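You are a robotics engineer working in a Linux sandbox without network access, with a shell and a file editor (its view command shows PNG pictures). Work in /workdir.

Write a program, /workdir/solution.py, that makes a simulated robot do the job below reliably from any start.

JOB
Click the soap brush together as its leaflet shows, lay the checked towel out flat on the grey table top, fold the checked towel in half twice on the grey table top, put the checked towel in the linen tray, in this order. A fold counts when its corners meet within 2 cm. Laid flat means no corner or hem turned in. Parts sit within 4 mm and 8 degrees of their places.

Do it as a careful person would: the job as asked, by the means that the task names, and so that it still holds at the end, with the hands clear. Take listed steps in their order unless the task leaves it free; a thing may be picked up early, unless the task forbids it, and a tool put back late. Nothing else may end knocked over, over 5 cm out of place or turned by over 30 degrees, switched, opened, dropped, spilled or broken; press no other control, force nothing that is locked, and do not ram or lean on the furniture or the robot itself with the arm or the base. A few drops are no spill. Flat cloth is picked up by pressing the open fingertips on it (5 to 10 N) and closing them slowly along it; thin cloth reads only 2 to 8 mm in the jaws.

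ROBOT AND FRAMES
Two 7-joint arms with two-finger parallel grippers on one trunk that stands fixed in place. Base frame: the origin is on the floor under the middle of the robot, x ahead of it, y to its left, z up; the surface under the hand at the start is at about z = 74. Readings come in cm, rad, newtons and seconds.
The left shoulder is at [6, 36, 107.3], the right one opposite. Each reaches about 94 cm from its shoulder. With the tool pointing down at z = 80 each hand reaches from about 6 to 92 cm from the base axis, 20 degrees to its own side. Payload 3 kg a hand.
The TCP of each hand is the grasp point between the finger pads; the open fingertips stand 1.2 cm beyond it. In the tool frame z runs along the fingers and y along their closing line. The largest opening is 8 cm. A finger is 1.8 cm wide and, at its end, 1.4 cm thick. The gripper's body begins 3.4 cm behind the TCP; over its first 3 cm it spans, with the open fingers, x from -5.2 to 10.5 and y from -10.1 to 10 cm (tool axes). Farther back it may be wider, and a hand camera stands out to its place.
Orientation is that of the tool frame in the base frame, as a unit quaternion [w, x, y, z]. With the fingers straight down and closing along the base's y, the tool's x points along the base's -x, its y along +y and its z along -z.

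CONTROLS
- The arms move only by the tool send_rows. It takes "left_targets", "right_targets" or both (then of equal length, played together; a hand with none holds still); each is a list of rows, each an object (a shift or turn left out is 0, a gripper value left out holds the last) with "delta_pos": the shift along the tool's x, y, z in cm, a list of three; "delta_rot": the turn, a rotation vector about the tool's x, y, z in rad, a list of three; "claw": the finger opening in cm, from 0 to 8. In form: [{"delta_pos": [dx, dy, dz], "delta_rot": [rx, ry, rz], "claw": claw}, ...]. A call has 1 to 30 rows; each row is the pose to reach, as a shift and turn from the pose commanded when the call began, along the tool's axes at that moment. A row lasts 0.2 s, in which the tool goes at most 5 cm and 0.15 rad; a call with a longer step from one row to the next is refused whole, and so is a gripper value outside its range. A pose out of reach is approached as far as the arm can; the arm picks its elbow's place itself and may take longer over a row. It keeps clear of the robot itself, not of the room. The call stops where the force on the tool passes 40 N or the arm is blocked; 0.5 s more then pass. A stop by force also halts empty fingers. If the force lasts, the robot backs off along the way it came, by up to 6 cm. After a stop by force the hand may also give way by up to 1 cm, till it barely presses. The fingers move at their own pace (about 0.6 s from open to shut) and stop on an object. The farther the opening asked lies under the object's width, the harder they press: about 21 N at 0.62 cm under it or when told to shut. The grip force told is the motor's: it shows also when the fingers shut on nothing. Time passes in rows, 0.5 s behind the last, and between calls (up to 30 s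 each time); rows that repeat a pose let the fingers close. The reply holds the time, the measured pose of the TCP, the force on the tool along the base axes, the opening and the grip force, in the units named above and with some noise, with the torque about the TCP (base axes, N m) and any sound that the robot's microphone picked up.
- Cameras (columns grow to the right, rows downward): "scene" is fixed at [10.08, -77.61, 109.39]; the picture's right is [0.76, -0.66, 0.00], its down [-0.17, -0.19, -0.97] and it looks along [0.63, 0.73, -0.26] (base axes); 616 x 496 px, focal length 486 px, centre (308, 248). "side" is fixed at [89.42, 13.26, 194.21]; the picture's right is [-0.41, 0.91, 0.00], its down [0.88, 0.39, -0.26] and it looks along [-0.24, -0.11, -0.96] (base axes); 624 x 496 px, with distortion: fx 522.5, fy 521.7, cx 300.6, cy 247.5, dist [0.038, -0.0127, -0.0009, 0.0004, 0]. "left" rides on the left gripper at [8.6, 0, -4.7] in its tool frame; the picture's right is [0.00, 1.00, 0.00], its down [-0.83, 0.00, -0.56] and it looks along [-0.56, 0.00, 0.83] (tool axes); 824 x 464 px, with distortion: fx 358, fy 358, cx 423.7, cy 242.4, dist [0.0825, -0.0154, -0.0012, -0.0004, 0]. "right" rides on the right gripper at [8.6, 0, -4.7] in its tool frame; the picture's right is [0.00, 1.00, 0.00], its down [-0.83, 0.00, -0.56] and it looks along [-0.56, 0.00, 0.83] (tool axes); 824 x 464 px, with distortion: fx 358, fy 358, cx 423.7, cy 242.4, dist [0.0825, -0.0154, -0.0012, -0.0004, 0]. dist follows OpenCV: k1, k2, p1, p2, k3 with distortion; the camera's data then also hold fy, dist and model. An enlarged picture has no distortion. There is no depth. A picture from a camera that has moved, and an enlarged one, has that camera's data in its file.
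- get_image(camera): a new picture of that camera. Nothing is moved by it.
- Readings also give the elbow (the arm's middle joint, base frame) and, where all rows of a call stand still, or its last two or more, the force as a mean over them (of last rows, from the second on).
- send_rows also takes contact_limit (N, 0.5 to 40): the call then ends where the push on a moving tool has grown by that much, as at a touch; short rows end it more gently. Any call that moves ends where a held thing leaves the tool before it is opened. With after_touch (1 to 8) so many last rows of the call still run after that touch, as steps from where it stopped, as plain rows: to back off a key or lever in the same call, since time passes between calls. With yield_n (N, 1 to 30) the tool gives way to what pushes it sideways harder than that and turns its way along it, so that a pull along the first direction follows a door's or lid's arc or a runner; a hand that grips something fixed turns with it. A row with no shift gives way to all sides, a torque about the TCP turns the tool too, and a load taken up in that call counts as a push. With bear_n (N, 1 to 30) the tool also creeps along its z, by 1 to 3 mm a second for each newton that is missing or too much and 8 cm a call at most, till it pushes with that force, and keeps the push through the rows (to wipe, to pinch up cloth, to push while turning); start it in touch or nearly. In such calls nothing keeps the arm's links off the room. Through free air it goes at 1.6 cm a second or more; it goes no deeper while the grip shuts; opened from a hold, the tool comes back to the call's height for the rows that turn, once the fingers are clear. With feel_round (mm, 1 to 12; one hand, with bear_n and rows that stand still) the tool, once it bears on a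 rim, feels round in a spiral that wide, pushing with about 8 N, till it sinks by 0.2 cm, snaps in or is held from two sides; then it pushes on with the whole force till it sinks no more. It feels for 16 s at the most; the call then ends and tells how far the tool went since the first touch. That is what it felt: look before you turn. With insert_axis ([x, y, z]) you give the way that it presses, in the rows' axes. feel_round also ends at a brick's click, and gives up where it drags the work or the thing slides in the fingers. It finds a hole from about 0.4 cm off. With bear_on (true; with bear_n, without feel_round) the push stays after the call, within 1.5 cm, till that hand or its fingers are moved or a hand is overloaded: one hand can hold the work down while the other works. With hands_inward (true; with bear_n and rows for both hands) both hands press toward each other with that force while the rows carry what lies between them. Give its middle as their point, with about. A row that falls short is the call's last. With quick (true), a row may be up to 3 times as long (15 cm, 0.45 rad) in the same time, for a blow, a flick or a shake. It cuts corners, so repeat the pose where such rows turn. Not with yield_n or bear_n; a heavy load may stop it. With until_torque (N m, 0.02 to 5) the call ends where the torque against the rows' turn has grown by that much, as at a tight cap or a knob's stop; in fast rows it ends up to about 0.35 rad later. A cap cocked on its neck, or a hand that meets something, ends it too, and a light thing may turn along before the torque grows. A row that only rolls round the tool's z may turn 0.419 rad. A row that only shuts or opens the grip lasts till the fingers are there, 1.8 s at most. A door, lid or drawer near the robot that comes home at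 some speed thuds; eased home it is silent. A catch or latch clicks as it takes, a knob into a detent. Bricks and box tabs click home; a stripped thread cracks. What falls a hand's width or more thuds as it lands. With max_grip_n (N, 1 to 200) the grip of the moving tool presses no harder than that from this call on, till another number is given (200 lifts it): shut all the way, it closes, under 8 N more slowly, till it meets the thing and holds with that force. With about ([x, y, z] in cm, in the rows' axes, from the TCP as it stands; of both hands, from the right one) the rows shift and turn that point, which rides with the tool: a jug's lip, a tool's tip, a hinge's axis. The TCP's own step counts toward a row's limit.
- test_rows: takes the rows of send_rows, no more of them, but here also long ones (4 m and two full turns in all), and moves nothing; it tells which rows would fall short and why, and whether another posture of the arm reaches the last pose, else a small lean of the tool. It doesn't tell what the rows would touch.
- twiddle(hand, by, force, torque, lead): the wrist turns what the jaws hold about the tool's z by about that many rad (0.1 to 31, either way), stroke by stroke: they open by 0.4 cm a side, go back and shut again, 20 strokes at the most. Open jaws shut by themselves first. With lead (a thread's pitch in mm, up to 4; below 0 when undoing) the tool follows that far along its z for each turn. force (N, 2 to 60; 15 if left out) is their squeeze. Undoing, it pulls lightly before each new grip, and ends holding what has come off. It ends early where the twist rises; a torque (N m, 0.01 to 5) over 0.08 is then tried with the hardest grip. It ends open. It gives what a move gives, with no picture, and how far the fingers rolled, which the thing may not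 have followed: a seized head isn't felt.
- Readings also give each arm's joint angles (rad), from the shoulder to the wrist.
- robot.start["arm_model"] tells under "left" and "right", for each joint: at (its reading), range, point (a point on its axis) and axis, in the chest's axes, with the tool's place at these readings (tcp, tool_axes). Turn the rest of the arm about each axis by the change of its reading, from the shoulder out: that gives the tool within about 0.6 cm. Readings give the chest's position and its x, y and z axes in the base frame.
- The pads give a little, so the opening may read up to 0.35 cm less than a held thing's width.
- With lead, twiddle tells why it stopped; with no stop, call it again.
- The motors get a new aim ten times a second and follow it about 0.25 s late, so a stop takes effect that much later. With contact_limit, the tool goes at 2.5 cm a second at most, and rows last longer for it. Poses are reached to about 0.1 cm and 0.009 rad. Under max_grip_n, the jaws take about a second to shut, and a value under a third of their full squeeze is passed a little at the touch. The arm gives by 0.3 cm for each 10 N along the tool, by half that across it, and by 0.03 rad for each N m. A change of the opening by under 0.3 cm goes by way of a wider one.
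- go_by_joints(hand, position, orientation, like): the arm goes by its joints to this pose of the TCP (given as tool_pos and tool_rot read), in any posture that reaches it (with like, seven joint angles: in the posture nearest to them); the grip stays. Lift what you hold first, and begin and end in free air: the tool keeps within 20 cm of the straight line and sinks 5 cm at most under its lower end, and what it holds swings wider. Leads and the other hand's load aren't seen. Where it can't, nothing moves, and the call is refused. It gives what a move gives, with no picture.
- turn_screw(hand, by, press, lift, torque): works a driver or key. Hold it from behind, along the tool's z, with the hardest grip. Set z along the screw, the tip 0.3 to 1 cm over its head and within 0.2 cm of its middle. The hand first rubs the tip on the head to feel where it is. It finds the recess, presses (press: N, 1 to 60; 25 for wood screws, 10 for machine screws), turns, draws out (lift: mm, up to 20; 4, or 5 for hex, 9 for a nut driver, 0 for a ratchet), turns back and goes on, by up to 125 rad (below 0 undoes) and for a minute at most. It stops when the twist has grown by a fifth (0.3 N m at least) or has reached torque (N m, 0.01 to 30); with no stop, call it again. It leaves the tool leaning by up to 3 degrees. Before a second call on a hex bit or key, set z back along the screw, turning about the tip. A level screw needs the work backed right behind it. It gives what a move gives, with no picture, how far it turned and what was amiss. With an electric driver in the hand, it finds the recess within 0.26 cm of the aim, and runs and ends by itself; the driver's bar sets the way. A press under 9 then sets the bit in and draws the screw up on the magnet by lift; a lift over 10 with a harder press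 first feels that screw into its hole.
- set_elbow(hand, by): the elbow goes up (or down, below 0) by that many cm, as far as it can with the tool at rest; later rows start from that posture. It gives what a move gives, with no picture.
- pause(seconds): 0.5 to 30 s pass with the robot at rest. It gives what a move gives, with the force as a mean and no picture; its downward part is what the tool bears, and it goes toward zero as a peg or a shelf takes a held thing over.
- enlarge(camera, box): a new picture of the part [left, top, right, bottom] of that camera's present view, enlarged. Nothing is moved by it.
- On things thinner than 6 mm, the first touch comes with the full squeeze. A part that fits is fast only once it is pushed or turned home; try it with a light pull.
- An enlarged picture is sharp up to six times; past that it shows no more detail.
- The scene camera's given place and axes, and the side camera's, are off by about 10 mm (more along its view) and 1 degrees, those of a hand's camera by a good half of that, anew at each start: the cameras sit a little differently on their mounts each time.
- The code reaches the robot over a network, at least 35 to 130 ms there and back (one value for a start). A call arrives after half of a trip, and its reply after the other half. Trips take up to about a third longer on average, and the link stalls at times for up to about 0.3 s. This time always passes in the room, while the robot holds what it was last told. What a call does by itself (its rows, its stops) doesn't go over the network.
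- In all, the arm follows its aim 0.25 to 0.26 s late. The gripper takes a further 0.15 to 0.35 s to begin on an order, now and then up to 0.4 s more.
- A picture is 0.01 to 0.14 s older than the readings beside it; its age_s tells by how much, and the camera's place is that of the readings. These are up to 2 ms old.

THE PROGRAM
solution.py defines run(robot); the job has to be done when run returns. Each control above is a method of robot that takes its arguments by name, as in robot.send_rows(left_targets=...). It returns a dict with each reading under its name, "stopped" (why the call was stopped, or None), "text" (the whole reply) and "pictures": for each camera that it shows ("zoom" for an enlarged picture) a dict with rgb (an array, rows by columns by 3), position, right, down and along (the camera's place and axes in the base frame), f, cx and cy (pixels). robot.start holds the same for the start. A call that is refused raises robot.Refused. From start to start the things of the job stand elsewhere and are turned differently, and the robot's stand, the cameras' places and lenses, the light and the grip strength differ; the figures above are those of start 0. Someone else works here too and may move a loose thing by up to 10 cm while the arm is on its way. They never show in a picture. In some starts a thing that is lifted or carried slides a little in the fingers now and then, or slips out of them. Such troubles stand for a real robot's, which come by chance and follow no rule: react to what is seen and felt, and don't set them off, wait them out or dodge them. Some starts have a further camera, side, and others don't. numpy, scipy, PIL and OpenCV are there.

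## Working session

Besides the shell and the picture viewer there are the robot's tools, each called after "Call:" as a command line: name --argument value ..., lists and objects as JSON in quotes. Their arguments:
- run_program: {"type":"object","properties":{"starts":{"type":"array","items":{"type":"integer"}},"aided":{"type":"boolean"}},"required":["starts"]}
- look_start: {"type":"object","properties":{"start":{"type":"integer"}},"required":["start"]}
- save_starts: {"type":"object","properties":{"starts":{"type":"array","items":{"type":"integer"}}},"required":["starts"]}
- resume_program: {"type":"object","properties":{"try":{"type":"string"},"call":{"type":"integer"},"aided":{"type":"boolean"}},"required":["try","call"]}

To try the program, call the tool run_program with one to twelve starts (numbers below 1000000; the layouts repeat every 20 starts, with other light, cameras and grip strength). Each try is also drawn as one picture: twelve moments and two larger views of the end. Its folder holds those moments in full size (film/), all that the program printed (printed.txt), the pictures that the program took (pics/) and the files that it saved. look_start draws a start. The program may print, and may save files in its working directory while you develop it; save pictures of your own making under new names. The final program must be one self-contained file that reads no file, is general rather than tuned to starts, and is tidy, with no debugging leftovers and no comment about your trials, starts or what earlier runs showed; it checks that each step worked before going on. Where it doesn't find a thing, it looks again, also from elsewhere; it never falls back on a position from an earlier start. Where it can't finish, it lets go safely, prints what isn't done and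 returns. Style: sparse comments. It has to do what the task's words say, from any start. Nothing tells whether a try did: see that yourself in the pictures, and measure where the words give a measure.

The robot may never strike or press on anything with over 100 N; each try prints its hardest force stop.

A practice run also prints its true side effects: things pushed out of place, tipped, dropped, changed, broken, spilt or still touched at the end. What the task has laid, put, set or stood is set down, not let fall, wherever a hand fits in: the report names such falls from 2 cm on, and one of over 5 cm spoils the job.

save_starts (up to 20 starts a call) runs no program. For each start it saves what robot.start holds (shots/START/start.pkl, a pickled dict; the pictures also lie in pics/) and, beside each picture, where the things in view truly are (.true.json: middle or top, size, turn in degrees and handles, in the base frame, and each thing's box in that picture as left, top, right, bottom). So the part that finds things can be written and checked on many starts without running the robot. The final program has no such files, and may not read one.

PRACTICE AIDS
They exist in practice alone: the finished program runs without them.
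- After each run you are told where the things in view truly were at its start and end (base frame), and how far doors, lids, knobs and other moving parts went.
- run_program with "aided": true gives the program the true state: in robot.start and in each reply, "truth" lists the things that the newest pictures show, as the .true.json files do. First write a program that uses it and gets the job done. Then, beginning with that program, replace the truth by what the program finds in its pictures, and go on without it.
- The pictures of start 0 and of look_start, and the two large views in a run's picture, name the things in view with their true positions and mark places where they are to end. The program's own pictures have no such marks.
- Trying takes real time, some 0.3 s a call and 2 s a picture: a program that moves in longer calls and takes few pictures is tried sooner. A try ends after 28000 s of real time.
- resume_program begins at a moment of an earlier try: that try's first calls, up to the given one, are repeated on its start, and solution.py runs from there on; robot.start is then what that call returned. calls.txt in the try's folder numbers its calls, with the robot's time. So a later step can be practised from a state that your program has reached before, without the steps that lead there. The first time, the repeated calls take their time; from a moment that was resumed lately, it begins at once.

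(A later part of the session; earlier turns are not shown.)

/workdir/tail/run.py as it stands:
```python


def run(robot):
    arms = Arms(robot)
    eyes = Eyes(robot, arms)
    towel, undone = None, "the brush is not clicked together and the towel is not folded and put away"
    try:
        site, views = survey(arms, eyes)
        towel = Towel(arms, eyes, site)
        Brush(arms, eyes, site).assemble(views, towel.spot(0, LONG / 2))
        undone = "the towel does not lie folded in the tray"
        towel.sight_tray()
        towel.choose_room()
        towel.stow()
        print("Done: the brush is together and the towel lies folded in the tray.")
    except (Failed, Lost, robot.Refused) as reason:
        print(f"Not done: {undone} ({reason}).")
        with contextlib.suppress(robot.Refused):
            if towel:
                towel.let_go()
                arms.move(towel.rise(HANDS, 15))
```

```bash
cd /workdir && wc -l src/*.py tail/run.py && cat src/g_towel.py
```

```text
  223 src/a_base.py
  228 src/b_cam.py
   57 src/c_site.py
  164 src/d_find.py
  140 src/e_cloth.py
  308 src/f_brush.py
  535 src/g_towel.py
   21 tail/run.py
 1676 total


class Towel:
    """Lays the towel out, folds it and puts it in the tray."""

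    def __init__(self, arms, eyes, site):
        self.arms, self.eyes, self.site = arms, eyes, site
        self.twist = {}
        self.lays = self.turns = self.strokes = self.skims = self.misses = 0
        self.choose_room()

    def choose_room(self):
        """Finds where the flat towel has most room, not far from the tray and the table's front edge."""
        site = self.site
        share = np.linspace(-0.5, 0.5, 13)
        rim = np.vstack([lattice((-0.5, 0.5), share, (0,)), lattice(share, (-0.5, 0.5), (0,))]) * [SHORT, LONG, 0]
        places = lattice(site.front + SHORT / 2 + np.arange(1, 2.6, 0.5),
                         site.tray[0][1] + TRAY_HALF[1] + LONG / 2 + np.arange(0, 8, 0.5), (TABLE,))
        best = -math.inf
        for angle in np.linspace(-0.08, 0.08, 9):
            points = places[:, None] + rim @ turn([0, 0, angle]).T
            margins = np.minimum(site.gaps(points), points[..., 0] - site.front)
            elbow_room = site.gaps(points + 6 * UP, but=("tray",))
            score = -(np.exp(-margins) + np.exp(-elbow_room / 3)).sum(1) - 0.2 * places[:, :2].sum(1) - 100 * angle ** 2
            if score.max() > best:
                best, self.room, self.angle = score.max(), places[score.argmax(), :2], angle

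    def spot(self, ahead, left):
        """A place given from the middle of the room chosen for the towel."""
        return self.room + frame(self.angle) @ [ahead, left]

    def see(self, hand, middle, half, z=0.15):
        z += TABLE
        view = self.eyes.look(hand, at(middle, z) + lattice((-half[0], half[0]), (-half[1], half[1]), (0,)))
        plan = Plan(self.site.screen(view), middle, half, z)
        plan.seen &= self.site.on_table(plan.xy)
        return Cloth(plan)

    def lookout(self, hand, middle, distance=46):
        return self.eyes.pose_for(hand, at(middle, TABLE), distance)

    def aside(self, hand, far=True):
        """A pose out of the other hand's way; the nearer one is over the table, in case the cloth clings to a finger."""
        place = (52, SIDE[hand] * max(46, SIDE[hand] * self.room[1] + 56)) if far else self.spot(-3, 31 * SIDE[hand])
        return self.arms.leaned(hand, at(place, TABLE + 38), down())

    def stand_over(self, middle):
        """Brings the empty right hand to look down on a place, and the left one out of its way."""
        arms, poses = self.arms, {"left": self.aside("left", middle[1] > self.room[1] + 4), "right": self.lookout("right", middle, 48)}
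        arms.move(self.rise([h for h in HANDS if arms.pos(h)[2] < TABLE + 14], 12), poses)
        for hand in HANDS:
            arms.unwind(hand, *poses[hand])
        arms.grip(["right"], 8)

    def find(self, expected):
        """Looks down on the towel with empty hands, first where it is expected."""
        for middle in (expected, self.room, self.site.tray[0], self.spot(0, 22), self.spot(-8, -15)):
            for _ in range(2):
                self.stand_over(middle)
                cloth = self.see("right", middle, (23, 32), self.floor(middle) + 0.2)
                if cloth.area < 60 or dist(cloth.middle, middle) < (5 if cloth.area > 600 else 12):
                    break
                middle = cloth.middle
            if cloth.area > 60:
                return cloth
        raise Failed("the towel shows nowhere on the table")

    def floor(self, place, margin=5.0):
        """The height of the tray's floor where a place lies well inside the tray, else zero."""
        middle, angle = self.site.tray
        return TRAY_FLOOR * (np.abs((place - middle) @ frame(angle)) < TRAY_HALF - margin).all()

    def rise(self, hands, by):
        return {h: self.arms.leaned(h, self.arms.pos(h) + by * UP, self.arms.rot(h), 0.8) for h in hands}

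    def holding(self, hand, place, height, inward, but=(), tilt=0.0):
        """The pose in which a hand holds its pinch so that the cloth leaves it at the given bearing."""
        for extra in np.arange(0, 20, 0.5):
            point = at(place, TABLE + height + extra)
            rotation = self.arms.leaned(hand, point + TIP * UP, turn([0, -tilt, 0]) @ down(inward + self.twist.get(hand, 0)), 1.2)[1]
            position = point - TIP * rotation[:, 2]
            if self.site.room_for(position, rotation, 4, but) > 0.5:
                break
        return position, rotation

    def carry(self, *legs, **options):
        stopped = self.arms.move(*legs, **options)
        if any(self.arms.width(h) < EMPTY for h in self.twist) or (stopped and "contact_limit" not in options):
            raise Lost(stopped or "the towel slipped out")
        return stopped

    def stance(self, hand, place, inward, skew, opening, swing=0.0):
        """The best pose for a pinch that closes across the inward bearing, or askew, and its yaw from that bearing."""
        options, floor = [], self.floor(place)
        for twist in (skew, skew + math.pi):
            wrist = [abs(self.arms.wrist(hand, place, inward + twist + s)) for s in (0, swing)]
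            for pitch in np.arange(-0.8, 0.81, 0.05) if wrist[0] < WRIST_PLAY else ():
                rotation = down(inward + twist, pitch)
                position = at(place, TABLE + floor + 0.9 * abs(math.sin(pitch))) - TIP * rotation[:, 2]
                if self.arms.slack(hand, position + 2 * UP, rotation) > 0.8:
                    room = self.site.room_for(position, rotation, opening, ("tray",) if floor else ())
                    if room > 0.3:
                        cost = 3 * abs(pitch) + 0.05 * sum(w ** 3 for w in wrist) + max(0, 1.2 - room)
                        options.append((cost, position, rotation, twist))
        return min(options, key=lambda o: o[0])[1:] + (opening,) if options else None

    def touch(self, stances, press, clear=1.6):
        """Sets the open fingertips on the cloth and presses."""
        arms = self.arms
        if not all(stances.values()) or dist(*(stances[h][0] if h in stances else arms.pos(h) for h in HANDS)) < 11:
            raise Lost("no room for the hand")
        self.carry({h: arms.leaned(h, s[0] + 12 * UP, s[1], 0.8) for h, s in stances.items()},
                   {h: arms.leaned(h, s[0] + clear * UP, s[1], 0.3) for h, s in stances.items()},
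                   claw={h: s[3] for h, s in stances.items()})
        arms.move({h: (s[0] + 0.5 * UP, s[1]) for h, s in stances.items()}, contact_limit=3.5)
        if any(dist(arms.pos(h), s[0]) > max(2.2, clear / 2) for h, s in stances.items()):
            raise Lost("the hand did not get down to the towel")
        arms.grip(stances, None, None, None, bear_n=press)

    def slide(self, steps, press):
        """Moves the pressing fingertips; each hand's steps are (shift from where it stands, opening)."""
        arms = self.arms
        if arms.send({h: [(arms.pos(h) + at(shift, 0), arms.rot(h), opening) for shift, opening in own]
                      for h, own in steps.items()}, bear_n=press, max_grip_n=SQUEEZE):
            arms.send({h: [(*arms.pose(h), own[-1][1])] for h, own in steps.items()}, max_grip_n=SQUEEZE)

    def drag(self, stances, shifts):
        """Slides the towel over the table under the open fingertips."""
        self.touch(stances, 4, 2.5)
        count = max(8, math.ceil(max(np.linalg.norm(s) for s in shifts.values())))
        self.slide({h: [(shifts[h] * (k + 1) / count, s[3]) for k in range(count)] for h, s in stances.items()}, 4)

    def take_hold(self, twists, thickness):
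        arms = self.arms
        for _ in range(5):
            if min(map(arms.squeeze, twists)) < 5:
                arms.grip(twists, 0, 0, 0)
        arms.move(self.rise(twists, 0.8), claw=dict.fromkeys(twists, 0), hold=2, max_grip_n=SQUEEZE)
        DEBUG_PRINT("pinched", *(f"{h[0]} {arms.width(h)}" for h in twists))
        if not all(thickness[0] < arms.width(h) < thickness[1] for h in twists):
            self.release(twists)
            raise Missed("the pinch did not take the cloth as it should")
        self.twist.update(twists)

    def pinch(self, stances, clear=1.6):
        """Presses the open fingertips on the cloth and shuts them along it."""
        self.touch(stances, 6, clear)
        self.slide({h: [((0, 0), opening) for opening in (s[3], 0, 0)] for h, s in stances.items()}, 6)
        self.take_hold({h: s[2] for h, s in stances.items()}, ANY_PLIES)

    def take_jutting(self, hand, left, thickness):
        """Slips the lower finger under cloth that juts over the table's edge, raises it and shuts the other on it."""
        def pose(ahead, height, swerve, opening=8.0):
            rotation = turn(turn(side * swerve * UP) @ [0, -TILT, 0]) @ down(-side * math.pi / 2)
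            return at((self.site.brink + ahead, left), TABLE + height) + rotation @ [0, side * opening / 2, -TIP], rotation

        side = SIDE[hand]
        self.carry(self.rise([hand], 5), *({hand: pose(*point)} for point in SCOOP[:2]), claw={hand: 8})
        self.carry(*({hand: pose(*point)} for point in SCOOP[2:]), speed=6)
        DEBUG["pic"](hand)
        self.arms.send({hand: [(*pose(*SCOOP[-1], w), w) for w in np.linspace(7.5, 0, 13)]}, max_grip_n=SQUEEZE)
        self.take_hold({hand: -1.2 * side}, thickness)

    def take_flat(self, corners):
        """Slides corners out over the table's edge and takes them between the pads; a pinch would knot their tips."""
        grips = {h: c.place + DEBUG["depth"] * c.inward for h, c in corners.items()}
        widest = np.interp(self.site.front, (32, 37, 42, 47), (18, 25, 28, 35))
        goals = {h: (self.site.brink - 0.2, SIDE[h] * min(SIDE[h] * grip[1], widest)) for h, grip in grips.items()}
        self.drag({h: self.stance(h, grips[h] + c.inward + [1.3, 0], -0.3 * SIDE[h], 0, 0.6, -SIDE[h]) for h, c in corners.items()},
                  {h: goals[h] - grips[h] for h in corners})
        DEBUG["pic"](*corners)
        for hand, goal in goals.items():
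            self.take_jutting(hand, goal[1], ANY_PLIES)

    def release(self, hands, by=3.7):
        self.arms.send({h: [(*self.arms.pose(h), self.arms.width(h) + by)] for h in hands})
        for hand in hands:
            self.twist.pop(hand, None)

    def let_go(self):
        """Sets down whatever is still held within the towel's room, without drawing the hands apart."""
        arms = self.arms
        held = [h for h in self.twist if arms.width(h) > EMPTY]
        middle = np.mean([arms.pos(h) for h in held or HANDS], 0)
        if held and (middle[2] > TABLE + 5 or middle[0] < self.site.brink - 2):
            free = [h for h in HANDS if h not in held]
            arms.move(self.rise(HANDS, 8), {h: self.aside(h) for h in free})
            for height in (max(middle[2] - TABLE, 20), 7):
                shift = at(self.spot(-2, 0), TABLE + height) - np.mean([arms.pos(h) for h in held], 0)
                arms.move({h: arms.leaned(h, arms.pos(h) + shift, arms.rot(h)) for h in held})
        self.release(HANDS)

    def hang_length(self, hand):
        """How far the towel hangs below a hand, seen from the side by the other."""
        view = self.site.screen(self.eyes.look(OTHER[hand]))
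        top = self.arms.pos(hand) + TIP * self.arms.rot(hand)[:, 2]
        across = unit(np.cross(top - view.eye, UP))
        drop, aside = np.mgrid[15:54.5:0.15, -15:15:0.15]
        uv = view.pixels(top - drop[..., None] * UP + aside[..., None] * across).astype(np.float32)
        seen = cv2.remap(view.clear, uv, None, cv2.INTER_NEAREST) > 0
        _, green, warm = tones(cv2.remap(view.rgb, uv, None, cv2.INTER_LINEAR))
        stripes = opened(seen & (green - np.percentile(green[seen], 25) > 0.05)
                         & (warm - np.median(warm[seen]) < 0.2), 1)
        pieces = blobs(closed(stripes, 12), 800)
        return drop[pieces[0]].max() + 1.0 if pieces else 25.0

    def peek(self, hand, place, cost):
        """The corner of least cost about a place, if it points to the table's edge and no cloth hangs over that."""
        pose = self.lookout(hand, place + [0, 13 * SIDE[hand]], 41)
        self.arms.move(self.rise([hand], 10 * (self.arms.pos(hand)[2] < TABLE + 14)), {hand: pose}, claw={hand: 8})
        self.arms.unwind(hand, *pose)
        cloth = self.see(hand, place + [6, 0], (18, 26))
        corner = min(cloth.corners(), key=cost, default=None)
        DEBUG_PRINT("corner", corner and (corner.place - place).round(), corner and round(bearing(corner.inward), 1), corner and corner.flaw)
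        if corner is None or corner.inward[0] < 0.3 or cost(corner) > 22:
            return None
        near = cloth.outline[np.abs(cloth.outline[:, 1] - place[1]) < 15, 0]
        return None if (near < self.site.front + 0.5).any() else corner

    def draw_out(self, hand, place, cost, pulls):
        """The other hand pulls on, step by step, until this one sees a free corner about a place."""
        for leg in pulls:
            self.carry(leg, speed=18)
            if corner := self.peek(hand, place, cost):
                return corner
        raise Missed("no corner lies free")

    def trail(self, hand, enough):
        """Lets the towel hang, draws its lowest corner out near the table's edge and takes that with the other hand.

        The first hand holds on only if the towel hung long enough.
        """
        side, other = SIDE[hand], OTHER[hand]
        start, inward = np.array([self.site.brink + 1, side * max(side * self.room[1] - 10, -12)]), -side * math.pi / 2
        post, way = np.array([54, start[1] - 36 * side]), heading(0.45 * side)
        watch = self.arms.leaned(other, at(post, TABLE + 30), down(bearing(start + [8, 0] - post), 0.75))
        poses = {hand: self.holding(hand, start + [8, 0], 59, inward), other: watch}
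        self.arms.move(self.rise(HANDS, 15), poses, claw={other: 8}, hold=2)
        for h, pose in poses.items():
            self.arms.unwind(h, *pose)
        length = self.hang_length(hand)
        DEBUG_PRINT("hang", hand[0], length)

        def over(run, sag):
            return {hand: self.holding(hand, start + run * way, max(length - sag, 4), inward)}

        self.carry(over(-1, -4), over(-1, 1), over(10, 4), over(24, 13), speed=18)
        corner = self.draw_out(other, start + [5, 0], lambda c: (c.place - start) @ way + 4 * c.flaw,
                               (over(37, sag) for sag in (22, 15, 7)))
        if length < enough:
            self.carry(over(33, length))
            self.release([hand])
            self.carry(self.rise([hand], 12), {hand: self.aside(hand, False)})
        else:
            clear = np.clip(side * corner.place[1] + 24, side * start[1] + 16, side * self.room[1] + 25)
            self.carry({hand: self.holding(hand, (start[0] + 27, side * clear), max(length - 35, 4), inward)})
        self.take_flat({other: corner})
< truncated lines 268-304 >
...f):
        """Lifts the towel by a long hem, lets it hang before the table and draws it on over the edge."""
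        self.twist = dict.fromkeys(HANDS, 0.0)
        span, brink = self.lift_apart(np.clip(self.span() - 2, 26, 39), LONG + 1), self.site.front - self.room[0]
        if not LONG - 6 < span < LONG - 0.5:
            self.release([max(HANDS, key=self.arms.width)])
            raise Missed("these are not the ends of a long hem")
        DEBUG["pic"](*HANDS)
        path = (brink - 6, 38, 0), (brink - 6, 22, 0), (-10, 12, 0), (4, 5, 0.3), (10, 3.5, 0.55), (12.4, 1.2, 0.55)
        self.carry(*(self.both(ahead, span, height, tilt=tilt) for ahead, height, tilt in path), speed=16)
        self.lays += 1
        self.release(HANDS, 1.6 if self.lays % 5 > 2 else 0.8)
        ends = {h: self.onward(h, 3.6 * heading(self.angle + 0.35 * SIDE[h])) for h in HANDS}
        self.arms.move(ends, {h: self.arms.leaned(h, ends[h] + 2.5 * UP, self.arms.rot(h), 0.3) for h in HANDS}, speed=5)
        self.release(HANDS)

    def onward(self, hand, shift):
        """The farthest place along a shift at which the hand still has room."""
        position, rotation = self.arms.pose(hand)
        places = (position + k * at(shift, 0.2) for k in np.linspace(1, 0, 11))
        return next((p for p in places if self.site.room_for(p, rotation, 1) > 0.3), position)

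    def skim(self, sheet):
        """Sweeps the shut fingertips out over the blunt corners, just above the cloth, to open what is turned up."""
        arms = self.arms
        self.skims += 1
        for k in np.flatnonzero(sheet.blunt > 0.9 * SHARP):
            hand = HANDS[k // 2]
            inward = unit(-SIDE[hand] * sheet.left + sheet.ahead * (1 if k in (0, 3) else -1))
            ends = ((depth, self.stance(hand, sheet.corners[k] + depth * inward, bearing(inward), 0, 0.5))
                    for depth in np.arange(-2, 3))
            depth, stance = next((end for end in ends if end[1]), (0, None))
            DEBUG_PRINT("skim", k, sheet.blunt[k], depth if stance else None)
            if stance:
                end, rotation = stance[0] + 0.4 * UP, stance[1]
                start = end + (max(9, 2 * sheet.blunt[k] + 4) - depth) * at(inward, 0)
                self.carry({hand: arms.leaned(hand, start + 10 * UP, rotation, 0.8), OTHER[hand]: self.aside(OTHER[hand])},
                           {hand: (start + 1.5 * UP, rotation)}, claw={hand: 0.5})
                self.carry({hand: start}, {hand: start}, {hand: end}, speed=8)
                self.carry(self.rise([hand], 12))

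    def smooth(self, sheet):
        """Strokes the ends of the shorter long hem outward with the fingertips."""
        way = 1 if sheet.lengths[1] < sheet.lengths[0] else -1
        stances, strokes = {}, {}
        for hand, corner, width in zip(HANDS, sheet.corners[[1, 2] if way > 0 else [0, 3]], sheet.widths):
            axes = np.array([-SIDE[hand] * sheet.left, -way * sheet.ahead])
            inward = axes.sum(0)
            stances[hand] = next(filter(None, (self.stance(hand, corner + depth * inward, bearing(inward), 0, 3.5)
                                               for depth in (4.2, 5.5, 7))), None)
            strokes[hand] = -np.clip([(LONG - sheet.lengths.min()) / 2, 0.6 * (SHORT - width)], 0.3, [2.2, 1.4]) @ axes
        self.strokes += 1
        self.touch(stances, 4)
        self.slide({h: [(k * strokes[h], 5.0) for k in (0.2, 0.4, 0.6, 0.8, 1, 1)] for h in HANDS}, 4)

    def draw_in(self, sheet):
        """Slides a towel that juts over the table's edge back onto the table."""
        self.strokes += 1
        self.drag({h: self.stance(h, corner - 6 * sheet.ahead - 9 * SIDE[h] * sheet.left, 0, 0, 5.0)
                   for h, corner in zip(HANDS, sheet.corners[[1, 2]])},
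                  {h: np.clip(SHORT + 2 - width, 1, 7) * sheet.ahead for h, width in zip(HANDS, sheet.widths)})

    def pick_up(self, cloth):
        """Takes an open corner near the table's edge, and returns it, or else pinches the heap."""
        for corner in sorted(cloth.corners(), key=lambda c: c.flaw) if not self.misses else ():
            hand = "right" if corner.place[1] > 0 else "left"
            hand = OTHER[hand] if abs(corner.place[1]) > 16 else hand
            if corner.flaw < 0.4 and corner.inward[0] > 0.4 and corner.place[0] < self.site.brink + 9:
                self.arms.go(OTHER[hand], self.aside(OTHER[hand]))
                self.take_flat({hand: corner})
                return corner
        corners = sorted(cloth.corners(), key=lambda c: c.flaw + 0.02 * c.place.sum())
        options = ((h, self.stance(h, c.place + 7 * c.inward, bearing(c.inward), skew, 4.5, -SIDE[h] * math.pi / 2 - bearing(c.inward)))
                   for c in corners[self.misses % 4:] for skew in (-math.pi / 4, math.pi / 4) for h in HANDS)
        hand, stance = next((o for o in options if o[1]), ("right", self.stance("right", cloth.middle, 0, 0, 6.0)))
        self.arms.go(OTHER[hand], self.aside(OTHER[hand]))
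        self.pinch({hand: stance}, clear=5)
        return None

    def unravel(self, cloth):
        """From any heap, works its way hand over hand to two neighbouring corners and lays the towel out."""
        corner = self.pick_up(cloth)
        for count, enough in enumerate((52, 52, 52, 51, 50, 50, 0)):
            hand, = self.twist
            clean = corner and corner.flaw < 0.6 and self.arms.width(hand) < ONE_PLY
            try:
                corner = self.trail(hand, enough if count > 3 or clean else math.inf)
                if len(self.twist) == 2:
                    span = self.lift_apart(44, 57)
                    DEBUG["pic"](*HANDS)
                    if span > LONG - 0.5:
                        self.open_diagonal(span)
                    return self.lay()
            except Missed:
                DEBUG_PRINT("missed")
                if not self.twist:
                    break
        raise Lost("no two corners could be taken")

    def open_hem(self, cloth):
        """The left and right corner of the near hem, if that lies open."""
        for pair in itertools.permutations((c for c in cloth.corners() if c.flaw < 0.7), 2):
            hem = pair[0].place - pair[1].place
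            beyond = (cloth.outline - pair[0].place) @ left_of(unit(hem))
            if abs(np.linalg.norm(hem) - LONG) < 1.8 and hem[1] > 3 * abs(hem[0]) and beyond.max() < 2.5:
                return pair
        return None

    def spread(self, cloth, sheet):
        """Takes one step toward a towel that lies flat and face up: the smallest that its shape allows."""
        share, corners = sheet.area / (LONG * SHORT), self.turns < 5 and not self.misses and self.open_hem(cloth)
        if share > 0.8 and sheet.ragged < 2.6 and sheet.corners[:, 0].min() < self.site.front - 0.2 and not self.strokes:
            DEBUG_PRINT("draw in")
            return self.draw_in(sheet)
        nearly = (share > 0.89 and sheet.lengths.max() > LONG - 1.8 and sheet.widths.max() > SHORT - 1.8
                  and (cloth.face_up(sheet) or not corners))
        if nearly and not self.skims and sheet.ragged < 6 and sheet.blunt.max() > (SHARP if self.strokes else 1.2):
            return self.skim(sheet)
        if nearly and self.strokes < 2 and sheet.ragged < 2.6 and sheet.blunt.max() < (SHARP if self.strokes else 1.2):
            DEBUG_PRINT("smooth")
            return self.smooth(sheet)
        self.turns, self.strokes, self.skims = self.turns + 1 if corners else 0, 0, 0
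        if not corners:
            return self.unravel(cloth)
        DEBUG_PRINT("turn", cloth.face_up(sheet), *(c.flaw for c in corners))
        self.take_flat(dict(zip(HANDS, corners)))
        return self.lay()

    def fold_lengthwise(self, sheet):
        """Lifts the towel by the middle of its short hems, so that it hangs double, and draws it on over the table's edge."""
        a, b, c, d = sheet.corners
        places = {"left": (a + b) / 2 - 2.2 * sheet.left, "right": (c + d) / 2 + 2.2 * sheet.left}
        self.pinch({h: self.stance(h, p, bearing(-SIDE[h] * sheet.left), 0, 5.0) for h, p in places.items()})
        span, brink = self.span(), self.site.front - self.room[0]
        self.carry(self.rise(HANDS, 12), self.both(-2, span, 18), self.both(brink - 7, span, 17), speed=15, hold=2)
        self.carry(*(self.both(brink + run, span, height, veer=-self.angle)
                     for run, height in ((-7, 5), (6, 4), (16.5, 1.5))), speed=13)
        self.release(HANDS)

    def take_middle(self, strip):
        """Takes the doubled towel across its middle: both hems in the left hand, the crease in the right."""
        width, rotation = dist(strip.edge(1), strip.edge(-1)), turn([0, 0.3, 0]) @ down(math.pi)
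        for _ in range(3):
            strip = self.jut(strip, width)
            crease, ahead = strip.edge(1), left_of(unit(strip.corners[2] - strip.corners[1]))
            brink = crease - ahead * (crease[0] - self.site.brink) / ahead[0]
            DEBUG_PRINT("jut", width - crease[0] + brink[0], math.degrees(bearing(ahead)))
            position = at(crease - 2.0 * ahead, TABLE + 0.3) - TIP * rotation[:, 2]
            self.arms.go("right", (position + [4, -18, 14], rotation))
            with contextlib.suppress(Missed):
                self.take_jutting("left", brink[1] + DEBUG["off"](), TWO_PLIES)
                self.pinch({"right": (position, rotation, 0, 4.5)}, clear=2.5)
                return (brink + crease) / 2
            self.release(HANDS)
        raise Lost("the doubled towel could not be taken")

    def fold_across(self, strip):
        """Lifts the doubled towel so that it hangs fourfold, turns it and draws it on over the table's edge."""
        def pair(middle, height, share, slant=TILT):
            poses, swing = {}, -share * math.pi / 2
            for hand, tilt, yaw in (("left", slant, -math.pi / 2), ("right", 0.3, math.pi)):
                point = at(middle - SIDE[hand] * span / 2 * heading(swing), TABLE + height)
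                rotation = turn(swing * UP) @ turn([0, -SIDE[hand] * tilt, 0]) @ down(yaw)
                rotation = self.arms.leaned(hand, point + TIP * UP, rotation, 1.5)[1]
                poses[hand] = point - TIP * rotation[:, 2], rotation
            return poses

        taken = self.take_middle(strip)
        leftmost = max(np.interp(self.site.front, (32, 42, 47), (-3, 1, 10)), self.room[1] - 9)
        span, brink = self.span() - 0.8, np.array([self.site.brink, np.clip(taken[1], -3, leftmost)])
        self.carry(pair(taken + [1, 0], 7, 0), pair(taken, 26, 0), speed=13)
        self.carry(*(pair(taken + k * (brink - [7, 0] - taken), 26, k) for k in (0.25, 0.5, 0.75, 1)), hold=3)
        # The left fingers lie nearly along the fold while it is drawn, so that no layer forms a pleat.
        path = (-7, 9, TILT), (7, 8.5, 1.1), (22, 8.5, 1.1), (24.5, 1.5, 0.4)
        DEBUG["hang"]()
        self.carry(*(pair(brink + [run, 0], height, 1, slant) for run, height, slant in path), speed=13)
        self.release(HANDS)
        self.arms.move(*({h: self.arms.pos(h) + [0, out * SIDE[h], up] for h in HANDS} for out, up in ((3, 0.5), (8, 12))), speed=12)

    def jut(self, strip, width):
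        """Presses both hands' fingertips on the crease and slides the doubled towel out over the table's edge."""
        hem, back = strip.edge(1) - width * strip.ahead, frame(-bearing(strip.ahead))
        goal = np.array([self.site.brink - DEBUG["jut"](), hem[1]])
        stances, shifts = {}, {}
        for hand in HANDS:
            left, right = (strip.edge(1, 13.5 * SIDE[hand] + finger) - 0.7 * strip.ahead for finger in (4.7, -4.7))
            place = (left + right) / 2
            stances[hand] = self.stance(hand, place, bearing(left_of(right - left)), 0, 8.0)
            shifts[hand] = goal + back @ (place - hem) - place
        self.drag(stances, shifts)
        return Sheet(self.find(goal + [12, 0]).outline)

    def put_in_tray(self, pack):
        """Tows the folded towel over the rim by its closed corner, on a curve that leaves it in line with the tray."""
        self.sight_tray()
        hand, (middle, angle) = "right", self.site.tray
        corner = max(pack.corners, key=lambda c: c @ heading(-DIAGONAL))
        first, last = unit(corner - pack.middle), heading(angle - DIAGONAL + 0.04)
        # The towel follows like a cart with its axle this far behind its middle.
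        start, end = pack.middle - 4.3 * first, middle + 12.4 * heading(angle - DIAGONAL) - 18 * last
        curve = interpolate.CubicHermiteSpline((0, 1), (start, end), dist(start, end) * np.array([0.3 * first, 1.7 * last]))
        self.pinch({hand: self.stance(hand, corner - 1.6 * first, bearing(-first), math.pi / 2, 4.5, -1.2)}, clear=3)
        legs = []
        for share in np.linspace(0, 1, 25) ** 1.3:
            ahead = unit(curve(share, 1))
            place = curve(share) + 17 * ahead
            height = np.interp((place - middle) @ left_of(heading(angle)), (15, 24), (6, 1.5))
            legs.append({hand: self.holding(hand, place, height, bearing(-ahead), ("tray",))})
        self.carry(*legs, {hand: self.holding(hand, place + last, 1.6, bearing(-last), ("tray",))}, speed=10)
        self.release([hand], 2.2)

    def sight_tray(self):
        middle = self.site.tray[0]
        self.stand_over(middle)
        self.site.tray = find_tray([self.site.screen(self.eyes.look("right"))], middle, (34, 34)) or self.site.tray

    def stow(self):
        """Looks at the towel after every step, and does next what its shape calls for."""
        stage, expected = -1, self.spot(0, -8)
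        for count in range(ROUNDS):
            cloth, before = self.find(expected), stage
            sheet, slack = Sheet(cloth.outline), np.interp(count, (ROUNDS / 4, ROUNDS / 2), (0, 0.7))
            slack = DEBUG["slack"](before)
            stage = next((k for k, shape in enumerate(SHAPES[:stage + 2]) if self.misses < 5 and sheet.fits(*shape, slack)), -1)
            stage = DEBUG_STAGE(stage, sheet, self)
            if stage == 2 and self.floor(sheet.middle):
                if all(self.floor(corner, -0.3) for corner in sheet.corners):
                    return
                stage = -1
            # Folded face down, the layers shift against each other in the second fold.
            stage = -1 if stage == 0 and not cloth.face_up(sheet) else stage
            try:
                if stage >= 0:
                    (self.fold_lengthwise, self.fold_across, self.put_in_tray)[stage](sheet)
                else:
                    self.spread(cloth, sheet)
                self.misses, expected = 0, (self.spot(-6, 0), self.spot(-4, 0), self.site.tray[0], self.room)[stage]
            except Lost as e:
                DEBUG_PRINT("LOST", e)
                self.let_go()
                self.misses, expected = self.misses + 1, self.room
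        raise Failed("the towel does not come to lie as it should")
```

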